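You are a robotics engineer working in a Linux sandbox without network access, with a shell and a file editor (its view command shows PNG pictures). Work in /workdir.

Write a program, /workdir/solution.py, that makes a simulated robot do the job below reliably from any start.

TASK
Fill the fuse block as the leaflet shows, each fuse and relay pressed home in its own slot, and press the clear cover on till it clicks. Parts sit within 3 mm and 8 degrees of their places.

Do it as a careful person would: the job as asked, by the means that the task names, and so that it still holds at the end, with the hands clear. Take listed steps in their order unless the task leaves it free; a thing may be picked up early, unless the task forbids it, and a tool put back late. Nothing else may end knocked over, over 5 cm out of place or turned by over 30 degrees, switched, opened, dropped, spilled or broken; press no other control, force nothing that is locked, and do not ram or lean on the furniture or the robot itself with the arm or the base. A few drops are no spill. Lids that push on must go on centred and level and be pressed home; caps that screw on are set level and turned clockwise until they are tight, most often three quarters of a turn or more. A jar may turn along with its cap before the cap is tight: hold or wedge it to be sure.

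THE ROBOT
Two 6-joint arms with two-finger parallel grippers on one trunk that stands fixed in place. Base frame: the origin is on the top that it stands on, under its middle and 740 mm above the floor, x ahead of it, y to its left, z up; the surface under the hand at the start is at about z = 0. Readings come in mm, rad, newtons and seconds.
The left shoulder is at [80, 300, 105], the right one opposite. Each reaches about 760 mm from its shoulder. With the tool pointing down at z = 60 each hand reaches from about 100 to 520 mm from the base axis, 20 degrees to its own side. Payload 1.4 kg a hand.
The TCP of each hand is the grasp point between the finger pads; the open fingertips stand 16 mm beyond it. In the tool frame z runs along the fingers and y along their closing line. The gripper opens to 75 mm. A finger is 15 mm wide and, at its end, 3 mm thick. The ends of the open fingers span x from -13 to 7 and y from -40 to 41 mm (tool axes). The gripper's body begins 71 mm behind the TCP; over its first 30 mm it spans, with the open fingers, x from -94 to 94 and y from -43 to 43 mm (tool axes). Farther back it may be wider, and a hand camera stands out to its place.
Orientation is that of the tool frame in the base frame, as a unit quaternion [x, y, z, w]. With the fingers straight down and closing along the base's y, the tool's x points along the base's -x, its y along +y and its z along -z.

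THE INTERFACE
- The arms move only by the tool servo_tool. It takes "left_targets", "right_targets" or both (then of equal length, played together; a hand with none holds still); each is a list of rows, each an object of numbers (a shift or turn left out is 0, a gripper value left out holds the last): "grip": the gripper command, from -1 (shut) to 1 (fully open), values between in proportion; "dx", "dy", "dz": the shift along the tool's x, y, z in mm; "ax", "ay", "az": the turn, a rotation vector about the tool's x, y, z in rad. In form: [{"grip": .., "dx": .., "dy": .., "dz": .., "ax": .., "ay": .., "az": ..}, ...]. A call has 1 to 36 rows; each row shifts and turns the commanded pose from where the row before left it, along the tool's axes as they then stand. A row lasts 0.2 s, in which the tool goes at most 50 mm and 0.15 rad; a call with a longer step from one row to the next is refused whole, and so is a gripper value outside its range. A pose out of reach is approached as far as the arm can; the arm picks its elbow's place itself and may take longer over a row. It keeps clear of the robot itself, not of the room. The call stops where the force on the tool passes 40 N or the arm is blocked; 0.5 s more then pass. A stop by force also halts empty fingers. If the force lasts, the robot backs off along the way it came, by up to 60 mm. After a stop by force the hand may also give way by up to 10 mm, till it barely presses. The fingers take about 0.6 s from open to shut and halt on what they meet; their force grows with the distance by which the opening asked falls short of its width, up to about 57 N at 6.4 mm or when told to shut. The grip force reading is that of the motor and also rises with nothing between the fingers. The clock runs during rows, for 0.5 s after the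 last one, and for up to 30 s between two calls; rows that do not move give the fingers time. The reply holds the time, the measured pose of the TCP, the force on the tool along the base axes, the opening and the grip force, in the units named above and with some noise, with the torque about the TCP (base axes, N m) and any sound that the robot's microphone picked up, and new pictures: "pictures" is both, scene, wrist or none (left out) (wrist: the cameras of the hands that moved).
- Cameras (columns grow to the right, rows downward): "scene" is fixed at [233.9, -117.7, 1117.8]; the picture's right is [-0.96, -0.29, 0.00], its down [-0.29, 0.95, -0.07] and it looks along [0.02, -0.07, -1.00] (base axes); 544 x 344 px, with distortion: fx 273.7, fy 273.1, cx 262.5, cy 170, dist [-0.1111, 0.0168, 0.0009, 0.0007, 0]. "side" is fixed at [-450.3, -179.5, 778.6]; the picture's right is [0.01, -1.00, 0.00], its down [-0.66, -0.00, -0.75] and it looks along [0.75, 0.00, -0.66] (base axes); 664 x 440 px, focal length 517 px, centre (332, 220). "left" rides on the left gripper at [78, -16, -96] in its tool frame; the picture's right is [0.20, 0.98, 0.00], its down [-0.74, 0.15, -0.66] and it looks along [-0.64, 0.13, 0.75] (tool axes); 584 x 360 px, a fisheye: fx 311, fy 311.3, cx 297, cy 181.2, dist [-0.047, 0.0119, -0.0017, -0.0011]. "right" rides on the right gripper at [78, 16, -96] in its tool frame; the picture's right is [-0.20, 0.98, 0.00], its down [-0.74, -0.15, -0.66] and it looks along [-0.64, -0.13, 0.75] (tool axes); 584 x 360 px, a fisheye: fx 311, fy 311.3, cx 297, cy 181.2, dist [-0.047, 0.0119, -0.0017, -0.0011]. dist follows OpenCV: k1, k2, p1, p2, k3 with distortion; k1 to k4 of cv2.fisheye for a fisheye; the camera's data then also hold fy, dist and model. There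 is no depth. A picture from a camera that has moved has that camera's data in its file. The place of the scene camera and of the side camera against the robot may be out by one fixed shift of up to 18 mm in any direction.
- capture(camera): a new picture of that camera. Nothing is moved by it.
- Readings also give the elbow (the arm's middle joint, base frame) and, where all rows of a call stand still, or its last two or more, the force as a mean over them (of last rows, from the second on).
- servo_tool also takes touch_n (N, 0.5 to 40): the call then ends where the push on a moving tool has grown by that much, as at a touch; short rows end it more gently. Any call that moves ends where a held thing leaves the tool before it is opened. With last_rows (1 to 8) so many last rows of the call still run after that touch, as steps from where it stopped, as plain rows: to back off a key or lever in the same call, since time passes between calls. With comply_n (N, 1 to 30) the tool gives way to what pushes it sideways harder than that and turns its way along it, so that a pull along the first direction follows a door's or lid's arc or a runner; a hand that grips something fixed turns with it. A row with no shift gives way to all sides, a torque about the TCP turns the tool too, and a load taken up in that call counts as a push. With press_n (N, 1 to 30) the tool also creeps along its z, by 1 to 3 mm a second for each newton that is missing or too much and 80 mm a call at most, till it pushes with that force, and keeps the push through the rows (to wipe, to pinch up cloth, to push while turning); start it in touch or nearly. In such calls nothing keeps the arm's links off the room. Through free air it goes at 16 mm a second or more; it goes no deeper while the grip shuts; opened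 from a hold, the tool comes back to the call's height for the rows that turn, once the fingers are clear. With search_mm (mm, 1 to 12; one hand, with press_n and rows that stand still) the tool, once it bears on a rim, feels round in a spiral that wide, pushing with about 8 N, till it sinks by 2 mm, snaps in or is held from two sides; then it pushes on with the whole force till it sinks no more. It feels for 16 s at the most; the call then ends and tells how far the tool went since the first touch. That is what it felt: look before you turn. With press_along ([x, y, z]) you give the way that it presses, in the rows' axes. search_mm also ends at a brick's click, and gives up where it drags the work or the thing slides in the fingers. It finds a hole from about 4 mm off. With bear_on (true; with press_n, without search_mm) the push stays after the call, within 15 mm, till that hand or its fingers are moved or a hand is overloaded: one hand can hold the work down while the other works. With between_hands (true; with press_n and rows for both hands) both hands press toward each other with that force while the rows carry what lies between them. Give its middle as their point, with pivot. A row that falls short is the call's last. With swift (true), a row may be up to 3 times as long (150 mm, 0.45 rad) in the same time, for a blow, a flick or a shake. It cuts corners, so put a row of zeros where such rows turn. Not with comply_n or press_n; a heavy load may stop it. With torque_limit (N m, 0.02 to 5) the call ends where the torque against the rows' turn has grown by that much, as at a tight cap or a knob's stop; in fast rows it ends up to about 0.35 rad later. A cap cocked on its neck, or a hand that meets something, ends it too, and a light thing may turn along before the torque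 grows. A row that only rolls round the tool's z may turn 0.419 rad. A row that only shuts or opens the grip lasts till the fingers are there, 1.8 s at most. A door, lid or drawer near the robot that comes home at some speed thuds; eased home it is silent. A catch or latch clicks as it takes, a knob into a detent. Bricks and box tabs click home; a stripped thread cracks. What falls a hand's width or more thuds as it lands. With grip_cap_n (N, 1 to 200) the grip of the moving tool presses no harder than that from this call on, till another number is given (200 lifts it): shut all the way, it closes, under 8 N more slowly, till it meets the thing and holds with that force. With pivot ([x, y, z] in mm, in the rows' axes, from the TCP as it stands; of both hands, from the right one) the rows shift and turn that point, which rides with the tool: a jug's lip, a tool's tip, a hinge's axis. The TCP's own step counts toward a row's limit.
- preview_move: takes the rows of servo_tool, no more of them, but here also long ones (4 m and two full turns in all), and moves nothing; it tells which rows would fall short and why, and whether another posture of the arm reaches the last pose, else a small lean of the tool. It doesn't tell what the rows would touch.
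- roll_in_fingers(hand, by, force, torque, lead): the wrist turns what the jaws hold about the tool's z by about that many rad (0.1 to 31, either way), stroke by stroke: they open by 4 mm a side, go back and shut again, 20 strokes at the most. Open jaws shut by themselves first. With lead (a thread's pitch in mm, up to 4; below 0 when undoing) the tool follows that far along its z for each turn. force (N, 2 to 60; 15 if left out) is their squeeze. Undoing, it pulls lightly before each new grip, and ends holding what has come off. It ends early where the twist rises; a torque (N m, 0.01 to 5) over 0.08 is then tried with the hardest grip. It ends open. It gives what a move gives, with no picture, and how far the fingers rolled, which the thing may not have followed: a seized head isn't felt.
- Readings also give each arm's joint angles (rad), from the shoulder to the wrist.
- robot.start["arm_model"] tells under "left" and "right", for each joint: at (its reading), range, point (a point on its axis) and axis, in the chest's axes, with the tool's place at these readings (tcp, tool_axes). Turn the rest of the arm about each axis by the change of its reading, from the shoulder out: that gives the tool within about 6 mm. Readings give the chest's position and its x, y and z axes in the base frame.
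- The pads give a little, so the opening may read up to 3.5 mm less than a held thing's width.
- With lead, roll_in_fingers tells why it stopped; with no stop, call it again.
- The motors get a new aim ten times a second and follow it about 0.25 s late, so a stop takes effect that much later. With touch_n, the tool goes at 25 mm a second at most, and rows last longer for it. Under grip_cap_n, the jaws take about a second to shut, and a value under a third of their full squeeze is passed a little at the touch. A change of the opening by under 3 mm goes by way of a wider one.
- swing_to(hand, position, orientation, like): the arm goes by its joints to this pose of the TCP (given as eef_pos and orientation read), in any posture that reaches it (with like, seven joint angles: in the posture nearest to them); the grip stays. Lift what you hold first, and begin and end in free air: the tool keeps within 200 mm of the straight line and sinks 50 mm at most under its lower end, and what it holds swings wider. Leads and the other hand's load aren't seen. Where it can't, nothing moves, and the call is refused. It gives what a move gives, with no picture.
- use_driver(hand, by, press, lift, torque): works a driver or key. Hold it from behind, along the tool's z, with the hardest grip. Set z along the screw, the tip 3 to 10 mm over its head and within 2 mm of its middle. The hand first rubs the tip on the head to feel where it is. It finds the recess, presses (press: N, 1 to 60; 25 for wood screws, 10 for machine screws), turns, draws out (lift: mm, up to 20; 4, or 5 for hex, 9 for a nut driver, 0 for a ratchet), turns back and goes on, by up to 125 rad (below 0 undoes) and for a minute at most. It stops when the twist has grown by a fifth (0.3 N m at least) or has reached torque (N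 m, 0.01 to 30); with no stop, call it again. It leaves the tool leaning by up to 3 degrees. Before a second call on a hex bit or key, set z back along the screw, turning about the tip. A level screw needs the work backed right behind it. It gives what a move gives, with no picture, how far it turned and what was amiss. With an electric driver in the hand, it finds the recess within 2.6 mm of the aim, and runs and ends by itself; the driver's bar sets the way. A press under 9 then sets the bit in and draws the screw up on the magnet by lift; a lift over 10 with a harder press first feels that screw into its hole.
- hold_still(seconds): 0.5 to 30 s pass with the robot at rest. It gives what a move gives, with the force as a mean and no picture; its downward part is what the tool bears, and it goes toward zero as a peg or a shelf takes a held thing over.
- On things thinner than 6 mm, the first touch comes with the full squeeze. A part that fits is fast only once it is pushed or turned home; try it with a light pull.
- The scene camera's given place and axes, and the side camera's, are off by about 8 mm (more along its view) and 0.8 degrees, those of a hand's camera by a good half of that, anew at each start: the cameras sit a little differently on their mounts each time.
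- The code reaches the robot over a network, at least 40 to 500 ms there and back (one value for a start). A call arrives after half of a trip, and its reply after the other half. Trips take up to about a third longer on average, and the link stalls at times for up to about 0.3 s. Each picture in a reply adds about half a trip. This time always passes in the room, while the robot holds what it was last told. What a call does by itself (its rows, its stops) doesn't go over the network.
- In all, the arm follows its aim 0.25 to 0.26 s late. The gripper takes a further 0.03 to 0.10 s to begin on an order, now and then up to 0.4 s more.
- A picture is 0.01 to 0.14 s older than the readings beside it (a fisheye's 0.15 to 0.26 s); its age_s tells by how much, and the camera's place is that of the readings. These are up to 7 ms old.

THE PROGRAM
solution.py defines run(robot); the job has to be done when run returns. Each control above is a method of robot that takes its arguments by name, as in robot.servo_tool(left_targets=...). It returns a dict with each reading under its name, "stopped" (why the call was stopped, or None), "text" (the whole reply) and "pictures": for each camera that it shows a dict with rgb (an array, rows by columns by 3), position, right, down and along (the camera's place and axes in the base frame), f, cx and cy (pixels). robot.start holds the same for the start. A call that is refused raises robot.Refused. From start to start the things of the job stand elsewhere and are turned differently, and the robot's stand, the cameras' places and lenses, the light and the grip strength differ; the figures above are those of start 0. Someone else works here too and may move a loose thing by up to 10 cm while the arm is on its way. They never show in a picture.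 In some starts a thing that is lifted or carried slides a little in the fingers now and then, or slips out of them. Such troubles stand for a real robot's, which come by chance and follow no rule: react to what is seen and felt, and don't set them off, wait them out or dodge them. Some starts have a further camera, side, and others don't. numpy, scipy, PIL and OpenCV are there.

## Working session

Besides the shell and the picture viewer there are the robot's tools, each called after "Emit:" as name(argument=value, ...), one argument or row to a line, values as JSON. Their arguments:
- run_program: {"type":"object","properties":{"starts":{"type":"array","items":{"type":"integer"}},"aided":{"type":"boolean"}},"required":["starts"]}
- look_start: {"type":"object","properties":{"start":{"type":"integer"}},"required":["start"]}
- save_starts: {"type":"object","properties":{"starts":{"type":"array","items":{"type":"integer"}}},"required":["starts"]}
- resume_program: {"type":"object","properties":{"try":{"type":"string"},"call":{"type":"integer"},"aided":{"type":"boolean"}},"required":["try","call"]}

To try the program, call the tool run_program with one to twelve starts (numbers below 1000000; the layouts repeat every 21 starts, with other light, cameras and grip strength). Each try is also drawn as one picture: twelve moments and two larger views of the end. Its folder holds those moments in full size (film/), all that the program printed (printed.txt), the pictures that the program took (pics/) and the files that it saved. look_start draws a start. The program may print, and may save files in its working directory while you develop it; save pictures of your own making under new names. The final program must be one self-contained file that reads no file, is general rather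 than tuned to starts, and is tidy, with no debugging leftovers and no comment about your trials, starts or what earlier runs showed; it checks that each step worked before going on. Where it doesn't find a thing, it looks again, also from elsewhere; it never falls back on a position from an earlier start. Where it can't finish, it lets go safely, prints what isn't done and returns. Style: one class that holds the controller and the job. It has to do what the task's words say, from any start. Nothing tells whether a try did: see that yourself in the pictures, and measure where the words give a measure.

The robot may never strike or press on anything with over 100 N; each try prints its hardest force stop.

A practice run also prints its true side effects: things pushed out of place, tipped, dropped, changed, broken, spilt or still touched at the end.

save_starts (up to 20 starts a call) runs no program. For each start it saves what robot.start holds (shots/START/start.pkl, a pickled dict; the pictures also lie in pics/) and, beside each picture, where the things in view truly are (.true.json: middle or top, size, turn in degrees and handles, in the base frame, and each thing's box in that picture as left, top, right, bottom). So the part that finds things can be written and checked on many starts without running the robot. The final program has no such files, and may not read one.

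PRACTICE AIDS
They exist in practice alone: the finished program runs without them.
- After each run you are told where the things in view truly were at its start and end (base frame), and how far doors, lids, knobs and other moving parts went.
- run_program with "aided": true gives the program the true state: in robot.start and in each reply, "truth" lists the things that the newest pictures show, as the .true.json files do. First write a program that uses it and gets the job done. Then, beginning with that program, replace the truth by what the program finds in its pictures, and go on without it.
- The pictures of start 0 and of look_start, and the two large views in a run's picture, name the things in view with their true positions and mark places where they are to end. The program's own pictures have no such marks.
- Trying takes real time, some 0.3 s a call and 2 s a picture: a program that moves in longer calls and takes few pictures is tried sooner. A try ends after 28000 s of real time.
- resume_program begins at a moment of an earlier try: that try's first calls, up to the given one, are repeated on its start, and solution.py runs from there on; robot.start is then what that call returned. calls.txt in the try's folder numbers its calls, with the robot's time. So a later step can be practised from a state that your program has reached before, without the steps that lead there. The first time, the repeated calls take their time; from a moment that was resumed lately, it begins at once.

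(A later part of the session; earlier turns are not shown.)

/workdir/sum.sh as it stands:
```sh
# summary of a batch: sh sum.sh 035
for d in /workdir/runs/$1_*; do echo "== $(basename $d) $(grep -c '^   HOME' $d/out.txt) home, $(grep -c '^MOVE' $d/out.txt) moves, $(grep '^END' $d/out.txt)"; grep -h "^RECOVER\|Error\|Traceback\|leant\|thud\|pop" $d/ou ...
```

Emit:
run_program(
  starts=[21,26,35,23,33,40],
  aided=true,
)

```text
start 21: the program ran to its end; ended at 922 s after 436 calls; force stops 0; side effects: none; picture: runs/039_start21/film.png
truly, at the start (base frame, mm): red small fuse middle [351.0, -4.0, 10.0], turned 166.0 degrees; blue small fuse middle [410.0, -51.0, 10.0], turned 127.0 degrees; yellow small fuse middle [109.0, 120.0, 10.0], turned -11.0 degrees; blue small fuse middle [218.0, -35.0, 10.0], turned 105.0 degrees; red small fuse middle [346.0, -56.0, 10.0], turned -127.0 degrees; green maxi fuse middle [280.0, -16.0, 16.0], turned 142.0 degrees; orange maxi fuse middle [180.0, 248.0, 5.0], turned 61.0 degrees; green maxi fuse middle [113.0, -166.0, 5.0], turned -154.0 degrees; white cube relay middle [289.0, -320.0, 19.0], turned -96.0 degrees; grey cube relay middle [338.0, -428.0, 19.0], turned 160.0 degrees; grey cube relay middle [599.0, -407.0, 19.0], turned 155.0 degrees; clear fuse cover middle [539.0, -246.0, 33.0], turned -25.0 degrees; relay holder middle [463.0, -371.0, 9.0], turned -45.0 degrees; leaflet middle [512.0, 83.0, 133.0], turned -47.0 degrees; fuse holder middle [110.0, 39.0, 9.0], turned -45.0 degrees
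truly, at the end (base frame, mm): red small fuse middle [226.0, -128.0, 47.0], turned 135.0 degrees; blue small fuse middle [250.0, -153.0, 48.0], turned 135.0 degrees; yellow small fuse middle [275.0, -177.0, 47.0], turned -45.0 degrees; blue small fuse middle [300.0, -203.0, 47.0], turned -45.0 degrees; red small fuse middle [325.0, -227.0, 47.0], turned 135.0 degrees; green maxi fuse middle [256.0, -115.0, 49.0], turned 135.0 degrees; orange maxi fuse middle [297.0, -156.0, 48.0], turned 135.0 degrees; green maxi fuse middle [338.0, -197.0, 48.0], turned 135.0 degrees; white cube relay middle [288.0, -83.0, 52.0], turned -46.0 degrees; grey cube relay middle [370.0, -165.0, 52.0], turned -45.0 degrees; grey cube relay middle [329.0, -124.0, 52.0], turned -45.0 degrees; clear fuse cover middle [304.0, -148.0, 66.0], turned -45.0 degrees
green maxi: it does not lie as thought
All parts are home and the cover is on.

start 26: the program ran to its end; ended at 1300 s after 613 calls; force stops 0; side effects: none; picture: runs/039_start26/film.png
truly, at the start (base frame, mm): red small fuse middle [342.0, 204.0, 10.0], turned -24.0 degrees; blue small fuse middle [421.0, -264.0, 10.0], turned -115.0 degrees; yellow small fuse middle [379.0, -27.0, 10.0], turned -126.0 degrees; blue small fuse middle [348.0, 126.0, 3.0], turned 109.0 degrees; red small fuse middle [223.0, -219.0, 3.0], turned 2.0 degrees; green maxi fuse middle [454.0, 147.0, 5.0], turned 75.0 degrees; orange maxi fuse middle [264.0, -74.0, 9.0], turned 51.0 degrees; green maxi fuse middle [380.0, 65.0, 5.0], turned -136.0 degrees; white cube relay middle [175.0, -332.0, 19.0], turned -97.0 degrees; grey cube relay middle [195.0, -120.0, 19.0], turned -130.0 degrees; grey cube relay middle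 [371.0, -634.0, 19.0], turned -161.0 degrees; clear fuse cover middle [486.0, -483.0, 33.0], turned 112.0 degrees; leaflet middle [590.0, -120.0, 133.0], turned -95.0 degrees; relay holder middle [265.0, -490.0, 9.0], turned -90.0 degrees; fuse holder middle [282.0, 55.0, 9.0], turned -97.0 degrees
truly, at the end (base frame, mm): blue small fuse middle [269.0, -255.0, 47.0], turned -90.0 degrees; yellow small fuse middle [269.0, -220.0, 47.0], turned -90.0 degrees; blue small fuse middle [269.0, -185.0, 47.0], turned 90.0 degrees; red small fuse middle [269.0, -150.0, 47.0], turned 90.0 degrees; green maxi fuse middle [300.0, -162.0, 48.0], turned 90.0 degrees; orange maxi fuse middle [300.0, -220.0, 48.0], turned 90.0 degrees; green maxi fuse middle [300.0, -278.0, 48.0], turned 90.0 degrees; white cube relay middle [345.0, -162.0, 52.0], turned -90.0 degrees; grey cube relay middle [345.0, -278.0, 52.0], turned -90.0 degrees; grey cube relay middle [345.0, -220.0, 52.0], turned -90.0 degrees; clear fuse cover middle [310.0, -220.0, 66.0], turned -90.0 degrees; relay holder middle [265.0, -490.0, 9.0], turned -90.0 degrees
blue small: the arm was stopped on its way
red small: the fingers did not close on it squarely
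red small: the fingers did not close on it squarely
All parts are home and the cover is on.

start 35: the program ran to its end; ended at 1097 s after 475 calls; force stops 0; side effects: none; picture: runs/039_start35/film.png
truly, at the start (base frame, mm): red small fuse middle [197.0, 552.0, 10.0], turned 154.0 degrees; blue small fuse middle [184.0, 324.0, 10.0], turned -174.0 degrees; yellow small fuse middle [425.0, 344.0, 10.0], turned 104.0 degrees; blue small fuse middle [429.0, 507.0, 10.0], turned -42.0 degrees; red small fuse middle [176.0, 483.0, 10.0], turned -166.0 degrees; green maxi fuse middle [164.0, 279.0, 5.0], turned -13.0 degrees; orange maxi fuse middle [264.0, 708.0, 5.0], turned -147.0 degrees; green maxi fuse middle [444.0, 659.0, 5.0], turned 44.0 degrees; white cube relay middle [287.0, -148.0, 19.0], turned -40.0 degrees; grey cube relay middle [157.0, -3.0, 19.0], turned 69.0 degrees; grey cube relay middle [440.0, 231.0, 19.0], turned -130.0 degrees; clear fuse cover middle [537.0, -16.0, 33.0], turned -65.0 degrees; leaflet middle [625.0, 361.0, 133.0], turned -89.0 degrees; fuse holder middle [305.0, 550.0, 9.0], turned -90.0 degrees; relay holder middle [265.0, 10.0, 9.0], turned -90.0 degrees
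truly, at the end (base frame, mm): red small fuse middle [269.0, 350.0, 47.0], turned 90.0 degrees; blue small fuse middle [269.0, 245.0, 47.0], turned 90.0 degrees; yellow small fuse middle [269.0, 280.0, 47.0], turned 90.0 degrees; blue small fuse middle [269.0, 315.0, 47.0], turned -90.0 degrees; red small fuse middle [269.0, 210.0, 47.0], turned 90.0 degrees; green maxi fuse middle [300.0, 222.0, 48.0], turned 90.0 degrees; orange maxi fuse middle [300.0, 280.0, 48.0], turned 90.0 degrees; green maxi fuse middle [300.0, 338.0, 48.0], turned 90.0 degrees; white cube relay middle [345.0, 339.0, 53.0], turned -90.0 degrees; grey cube relay middle [345.0, 280.0, 52.0], turned -91.0 degrees; grey cube relay middle [437.0, 310.0, 14.0], turned -101.0 degrees; clear fuse cover middle [537.0, -16.0, 33.0], turned -65.0 degrees; fuse holder middle [305.0, 550.0, 9.0], turned -90.0 degrees; thermostat box middle [-390.0, -560.0, 20.0], turned 180.0 degrees
green maxi: the arm was stopped on its way
green maxi: the arm was stopped on its way
green maxi: the arm was stopped on its way
grey relay: no hand can take it
grey relay: no hand can take it
grey relay: no hand can take it
grey relay: no hand can take it
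grey relay: no hand can take it
grey relay: no hand can take it
grey relay: no hand can take it
grey relay: no hand can take it
grey relay: no hand can take it
grey relay: no hand can take it
grey relay: no hand can take it
grey relay: no hand can take it
Not done: grey relay, black cover

start 23: the program ran to its end; ended at 1436 s after 696 calls; force stops 0; side effects: none; picture: runs/039_start23/film.png
truly, at the start (base frame, mm): red small fuse middle [188.0, -44.0, 10.0], turned 115.0 degrees; blue small fuse middle [462.0, -69.0, 10.0], turned 36.0 degrees; yellow small fuse middle [208.0, -186.0, 10.0], turned -161.0 degrees; blue small fuse middle [429.0, -89.0, 10.0], turned -123.0 degrees; red small fuse middle [225.0, -109.0, 7.0], turned -177.0 degrees; green maxi fuse middle [423.0, 87.0, 5.0], turned -160.0 degrees; orange maxi fuse middle [282.0, 226.0, 5.0], turned 21.0 degrees; green maxi fuse middle [395.0, 23.0, 5.0], turned -14.0 degrees; white cube relay middle [120.0, -442.0, 19.0], turned -150.0 degrees; grey cube relay middle [167.0, -213.0, 19.0], turned 143.0 degrees; grey cube relay middle [287.0, -623.0, 19.0], turned -152.0 degrees; clear fuse cover middle [418.0, -576.0, 33.0], turned 100.0 degrees; leaflet middle [621.0, -227.0, 133.0], turned -89.0 degrees; relay holder middle [265.0, -490.0, 9.0], turned -90.0 degrees; fuse holder middle [305.0, 50.0, 9.0], turned -90.0 degrees
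truly, at the end (base frame, mm): red small fuse middle [269.0, -290.0, 47.0], turned 90.0 degrees; blue small fuse middle [269.0, -185.0, 48.0], turned 90.0 degrees; yellow small fuse middle [269.0, -220.0, 47.0], turned 90.0 degrees; blue small fuse middle [269.0, -255.0, 47.0], turned -90.0 degrees; red small fuse middle [269.0, -150.0, 48.0], turned 90.0 degrees; green maxi fuse middle [300.0, -278.0, 49.0], turned 90.0 degrees; orange maxi fuse middle [300.0, -220.0, 48.0], turned 90.0 degrees; green maxi fuse middle [300.0, -162.0, 48.0], turned 90.0 degrees; white cube relay middle [345.0, -162.0, 52.0], turned -91.0 degrees; grey cube relay middle [345.0, -278.0, 52.0], turned -90.0 degrees; grey cube relay middle [345.0, -220.0, 52.0], turned -91.0 degrees; clear fuse cover middle [310.0, -220.0, 66.0], turned -90.0 degrees; relay holder middle [265.0, -490.0, 9.0], turned -90.0 degrees
blue small: it does not go into its slot
red small: the fingers did not close on it squarely
All parts are home and the cover is on.

start 33: the program ran to its end; ended at 1571 s after 711 calls; force stops 1, the hardest at 40 N; side effects: none; picture: runs/039_start33/film.png
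truly, at the start (base frame, mm): red small fuse middle [350.0, -20.0, 22.0], turned 0.0 degrees; blue small fuse middle [201.0, -174.0, 10.0], turned -53.0 degrees; yellow small fuse middle [326.0, -106.0, 13.0], turned 50.0 degrees; blue small fuse middle [407.0, -45.0, 10.0], turned -121.0 degrees; red small fuse middle [232.0, -227.0, 13.0], turned 101.0 degrees; green maxi fuse middle [276.0, 201.0, 5.0], turned -105.0 degrees; orange maxi fuse middle [412.0, 22.0, 5.0], turned -122.0 degrees; green maxi fuse middle [184.0, -26.0, 5.0], turned -11.0 degrees; white cube relay middle [180.0, -314.0, 19.0], turned -100.0 degrees; grey cube relay middle [135.0, -443.0, 19.0], turned 162.0 degrees; grey cube relay middle [376.0, -424.0, 14.0], turned -73.0 degrees; clear fuse cover middle [501.0, -524.0, 33.0], turned -171.0 degrees; leaflet middle [573.0, -133.0, 133.0], turned -90.0 degrees; relay holder middle [287.0, -516.0, 9.0], turned -94.0 degrees; fuse holder middle [305.0, 50.0, 9.0], turned -90.0 degrees
truly, at the end (base frame, mm): red small fuse middle [269.0, -290.0, 47.0], turned -90.0 degrees; blue small fuse middle [269.0, -255.0, 48.0], turned -90.0 degrees; yellow small fuse middle [269.0, -220.0, 47.0], turned 90.0 degrees; blue small fuse middle [401.0, -52.0, 3.0], turned -146.0 degrees; red small fuse middle [234.0, -264.0, 13.0], turned 95.0 degrees; green maxi fuse middle [276.0, 201.0, 5.0], turned -105.0 degrees; orange maxi fuse middle [292.0, 86.0, 5.0], turned -12.0 degrees; green maxi fuse middle [184.0, -26.0, 5.0], turned -11.0 degrees; white cube relay middle [176.0, -655.0, 19.0], turned 110.0 degrees; grey cube relay middle [376.0, -424.0, 14.0], turned -73.0 degrees; clear fuse cover middle [501.0, -524.0, 33.0], turned -171.0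 degrees; relay holder middle [287.0, -516.0, 9.0], turned -94.0 degrees
red small: the hand does not get to its place
red small: the hand does not get to its place
blue small: it does not lie as thought
yellow small: it does not lie as thought
yellow small: the hand does not get to its place
yellow small: the hand does not get to its place
yellow small: the hand does not get to its place
yellow small: the fingers did not close on it squarely
blue small: it does not lie as thought
blue small: the hand does not get to its place
blue small: the hand does not get to its place
blue small: the hand does not get to its place
blue small: it does not lie as thought
blue small: it does not lie as thought
red small: the fingers did not close on it squarely
red small: the arm was stopped on its way
red small: no hand can take it
red small: the arm was stopped on its way
red small: no hand can take it
blue small: it does not lie as thought
blue small: the hand does not get to its place
blue small: the hand does not get to its place
blue small: the hand does not get to its place
blue small: the hand does not get to its place
blue small: the hand does not get to its place
red small: no hand can take it
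red small: no hand can take it
red small: no hand can take it
red small: no hand can take it
red small: no hand can take it
red small: the hand does not get to its place
Not done: red small, blue small, green maxi, orange maxi, green maxi, white relay, grey relay, grey relay, black cover

start 40: the program ran to its end; ended at 1308 s after 546 calls; force stops 0; side effects: none; picture: runs/039_start40/film.png
truly, at the start (base frame, mm): red small fuse middle [400.0, -89.0, 10.0], turned -106.0 degrees; blue small fuse middle [346.0, -8.0, 10.0], turned -32.0 degrees; yellow small fuse middle [389.0, -122.0, 10.0], turned 171.0 degrees; blue small fuse middle [395.0, 0.0, 10.0], turned -96.0 degrees; red small fuse middle [187.0, 138.0, 10.0], turned -44.0 degrees; green maxi fuse middle [396.0, -263.0, 5.0], turned -119.0 degrees; orange maxi fuse middle [179.0, 46.0, 5.0], turned -132.0 degrees; green maxi fuse middle [147.0, -230.0, 5.0], turned -93.0 degrees; white cube relay middle [275.0, -322.0, 19.0], turned -173.0 degrees; grey cube relay middle [122.0, -103.0, 19.0], turned 88.0 degrees; grey cube relay middle [374.0, -226.0, 14.0], turned 37.0 degrees; clear fuse cover middle [387.0, -479.0, 33.0], turned -12.0 degrees; leaflet middle [548.0, -157.0, 133.0], turned -86.0 degrees; relay holder middle [215.0, -440.0, 9.0], turned -90.0 degrees; fuse holder middle [255.0, 100.0, 9.0], turned -90.0 degrees
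truly, at the end (base frame, mm): red small fuse middle [219.0, -240.0, 47.0], turned -90.0 degrees; blue small fuse middle [219.0, -205.0, 47.0], turned -90.0 degrees; yellow small fuse middle [219.0, -170.0, 47.0], turned 90.0 degrees; blue small fuse middle [219.0, -135.0, 47.0], turned -90.0 degrees; red small fuse middle [219.0, -100.0, 47.0], turned -90.0 degrees; green maxi fuse middle [250.0, -228.0, 48.0], turned 90.0 degrees; orange maxi fuse middle [250.0, -170.0, 48.0], turned 90.0 degrees; green maxi fuse middle [250.0, -112.0, 48.0], turned 90.0 degrees; white cube relay middle [295.0, -112.0, 52.0], turned -90.0 degrees; grey cube relay middle [295.0, -228.0, 52.0], turned -90.0 degrees; grey cube relay middle [295.0, -170.0, 52.0], turned -90.0 degrees; clear fuse cover middle [260.0, -170.0, 66.0], turned 90.0 degrees; relay holder middle [215.0, -440.0, 9.0], turned -90.0 degrees
green maxi: it does not lie as thought
All parts are home and the cover is on.
```

```bash
cd /workdir; sh sum.sh 039 | grep "=="; grep -v "scan\|peak\|worths\|resolve\|press\|held" runs/039_start33/out.txt | head -75 | cut -c1-200
```

```text
== 039_start21 12 home, 17 moves, END 922 436 cpu 58 23:20:18
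== 039_start23 12 home, 22 moves, END 1436 695 cpu 77 23:29:38
== 039_start26 12 home, 22 moves, END 1300 612 cpu 68 23:27:11
== 039_start33 3 home, 29 moves, END 1571 710 cpu 184 23:33:03
== 039_start35 10 home, 15 moves, END 1097 473 cpu 186 23:23:35
== 039_start40 13 home, 19 moves, END 1307 546 cpu 66 23:26:45
start 23:00:32
SURVEY 24 68
   parts rw[94, -131] rg[225, -175] rg[204, 72]/90 mg[-424, -40]/90 mg[-190, -127]/90 mo[-247, 97]/90 sr[5, -74]/90 sr[-202, 40] sb[-177, 97] sb[-47, -108] sy[-113, 19]/90 cb[303, 192]
MOVE n 99 t 256 red small at [-202.   40.  -19.] right  x 0 0 open 33.10 33.10 HOME [ 70. -41.   0.]
      confirm 0.93 0.74 0.38 0.00 [ 0.91 -2.06 -0.08  0.02 -0.02 -0.82]
       T-me [-12.2  -1.4   0.3] yaw 0.0 tilt 0 (me 0)
      miss [ 1.44 -1.67  3.43]
      miss [-0.1   0.43 -1.41]
      closed 17.70 [-1.02  0.01 -0.07]
      miss [ 0.68 -9.26 12.22]
      miss [ 0.51 -9.06 11.34]
RECOVER 111 the hand does not get to its place w 17.70 True
FIND AGAIN 118 red small
   parts rw[94, -131] rg[225, -175] rg[204, 72]/90 mg[-424, -40]/90 mg[-190, -127]/90 mo[-247, 97]/90 sr[5, -74]/90 sr[-198, 53] sb[-177, 97] sb[-47, -108] sy[-113, 19]/90 cb[303, 192]
MOVE n 124 t 303 red small at [-198.   53.  -17.] right  x 2 0 open 33.10 33.10 HOME [ 70. -41.   0.]
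      confirm 0.94 0.86 0.35 0.00 [ 0.21 -0.39 -0.07  1.36 -1.17 -0.81]
       T-me [-12.   -2.5   0.6] yaw -5.0 tilt 3 (me 4)
      miss [ 0.74 -0.64  1.82]
      miss [-1.11 -0.89 -2.88]
      miss [-0.77  0.72  0.29]
      closed 17.70 [-0.76  0.13 -0.53]
      miss [ 4.24 -6.57 11.87]
      miss [ 4.01 -6.64 11.16]
RECOVER 137 the hand does not get to its place w 17.70 True
FIND AGAIN 144 red small
   parts rw[94, -131] rg[225, -175] rg[204, 72]/90 mg[-424, -40]/90 mg[-190, -127]/90 mo[-247, 97]/90 sr[5, -74]/90 sr[-192, 66] sb[-177, 97] sb[-47, -108] sy[-113, 19]/90 cb[303, 192]
MOVE n 150 t 350 red small at [-192.   66.  -14.] right  x 5 5 open 33.10 33.10 HOME [ 70. -41.   0.]
      confirm 0.90 0.71 0.27 0.00 [-0.68  1.6  -0.03 -0.02  0.02  3.05]
       T-me [-11.1  -1.4  -1.1] yaw -12.0 tilt 6 (me 0)
      miss [ 1.88 -1.21  0.51]
      miss [-1.12  0.36  0.19]
      closed 18.30 [-0.19 -0.14 -0.1 ]
      miss [-1.19  0.05  1.1 ]
      miss [ 0.95  0.59 -0.04]
      note [ 0.    0.    0.06 -0.07  0.01 25.  ] False T-me [-11.4  -1.3  -0.5] yaw -93.0 tilt 4 (me 0)
      note [ 0.21  0.17 -1.55 24.  ] False T-me [-11.3  -0.9   0.1] yaw -92.0 tilt 3 (me 1)
      miss [ 0.09  0.71 -0.46]
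      note [ 0.    2.2  -0.25  0.66 -0.   25.  ] False T-me [-11.1  -0.7  -0.5] yaw -93.0 tilt 4 (me 0)
      note [-0.35  2.86 -0.18 25.  ] False T-me [-11.1  -0.7  -0.4] yaw -93.0 tilt 3 (me 1)
      miss [ 0.29  0.04 -0.47]
      note [ 0.   -2.2   0.35 -0.66  0.   25.  ] False T-me [-11.4  -1.2  -0.5] yaw -92.0 tilt 4 (me 1)
      note [ 0.25 -2.6  -0.14 25.  ] False T-me [-11.7  -1.3  -0.3] yaw -92.0 tilt 4 (me 1)
      miss [-0.89 -0.59 -0.13]
      miss [0.31 0.69 0.45]
      note [ 2.2   0.   -0.99  0.41 -0.02 25.  ] False T-me [-10.7  -1.2  -0.4] yaw -92.0 tilt 4 (me 0)
      note [ 1.18  0.45 -2.37 24.  ] False T-me [-10.5  -0.9  -0. ] yaw -91.0 tilt 4 (me 0)
      ! 194 418  ['heard: snap'] w 17.90
   HOME 422
MOVE n 197 t 422 blue small at [-177.   97.  -31.] right  x 0 0 open 29.10 33.10 HOME [ 35. -41.   0.]
      confirm -0.24 0.27 0.17 0.00 [-0.68  8.37 -0.01 -0.01  0.   -4.9 ]
       T-me [-16.6  -9.8  -6.5] yaw -146.0 tilt 90 (me 0)
RECOVER 200 it does not lie as thought w 29.00 False
FIND AGAIN 201 blue small
   parts rw[94, -131] rg[225, -175] rg[204, 72]/90 mg[-424, -40]/90 mg[-190, -127]/90 mo[-247, 97]/90 sr[5, -74]/90 sb[-47, -108] sy[-113, 19]/90 sb[-560, 106]? sb[-560, 263]? sb[-557, 190]? sb[-557, 
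MOVE n 220 t 460 blue small at [ -47. -108.  -31.] right  x 0 0 open 33.10 33.10 HOME [ 35. -41.   0.]
      confirm 0.94 0.85 0.08 0.00 [ 0.82  0.39 -0.08 -0.03  0.02  0.41]
       T-me [-10.9  -2.9   0.5] yaw -53.0 tilt 0 (me 0)
      miss [1.77 1.4  0.46]
      miss [-0.73 -0.65  0.21]
      closed 17.60 [-0.79 -0.37 -0.82]
      miss [-0.65 -0.11  0.65]
      note [ 0.    0.   -0.19 -0.27 -0.03 19.  ] False T-me [-11.   -1.9  -0.4] yaw -90.0 tilt 1 (me 1)
      ! 235 489  ['heard: snap'] w 17.60
   HOME 494
MOVE n 239 t 494 yellow small at [-113.   19.  -31.] right  z 10 10 open 17.40 26.40 to [29. 36.  3.]
      confirm -0.02 0.21 0.84 0.00 [-2.18 -0.01  0.29 -0.    0.34 -0.  ]
       T-me [-10.9  -2.7   0.5] yaw 50.0 tilt 90 (me 90)
RECOVER 242 it does not lie as thought w 17.60 False
FIND AGAIN 243 yellow small
   parts rw[94, -131] rg[225, -175] rg[204, 72]/90 mg[-424, -40]/90 mg[-190, -127]/90 mo[-247, 97]/90 sr[5, -74]/90 sy[-112, 19]/90 sb[-560, 106]? sb[-560, 263]? sb[-557, 190]? sb[-557, 130]? cb[303, 
MOVE n 249 t 514 yellow small at [-112.   19.  -31.] right askew z 3 0 open 23.53 26.40 to [-6. 31.  3.]
      confirm 0.65 0.39 0.80 0.00 [-0.22 -0.01  0.65 -0.   -1.67 -0.01]
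       T-me [-11.6  -0.4   0.5] yaw 50.0 tilt 90 (me 90)
      miss [ 1.31 12.91 34.21]
      miss [ 0.2  11.58 32.07]
```

```bash
cd /workdir; ls; wc -l src/* job.py; cat flt.sh sum.sh
```

```text
__pycache__
build.sh
cam.py
dev.py
dev3.py
devutil.py
e1.py
e2.py
e3.py
exp.py
final.py
flt.sh
job.py
last.sh
pics
runs
shots
solution.py
src
start0
sum.sh
tmp
   343 src/a_head.py
   298 src/b_motion.py
   240 src/c_calib.py
    36 src/d_scene.py
   128 src/e_fit.py
   171 src/f_find.py
   237 src/f_parts.py
   214 src/g_plan.py
   206 src/h_hand.py
   170 src/y_job.py
  2043 job.py
  4086 total
# sh flt.sh RUN : the log without its chatter
grep -v "scan\|peak\|worths\|miss\|resolve\|None \['stops so far[^,]*,[^,]*'\]" /workdir/runs/$1/out.txt | cut -c1-190
# summary of a batch: sh sum.sh 035
for d in /workdir/runs/$1_*; do echo "== $(basename $d) $(grep -c '^   HOME' $d/out.txt) home, $(grep -c '^MOVE' $d/out.txt) moves, $(grep '^END' $d/out.txt)"; grep -h "^RECOVER\|Error\|Traceback\|leant\|thud\|pop" $d/out.txt | cut -c1-170; done
```

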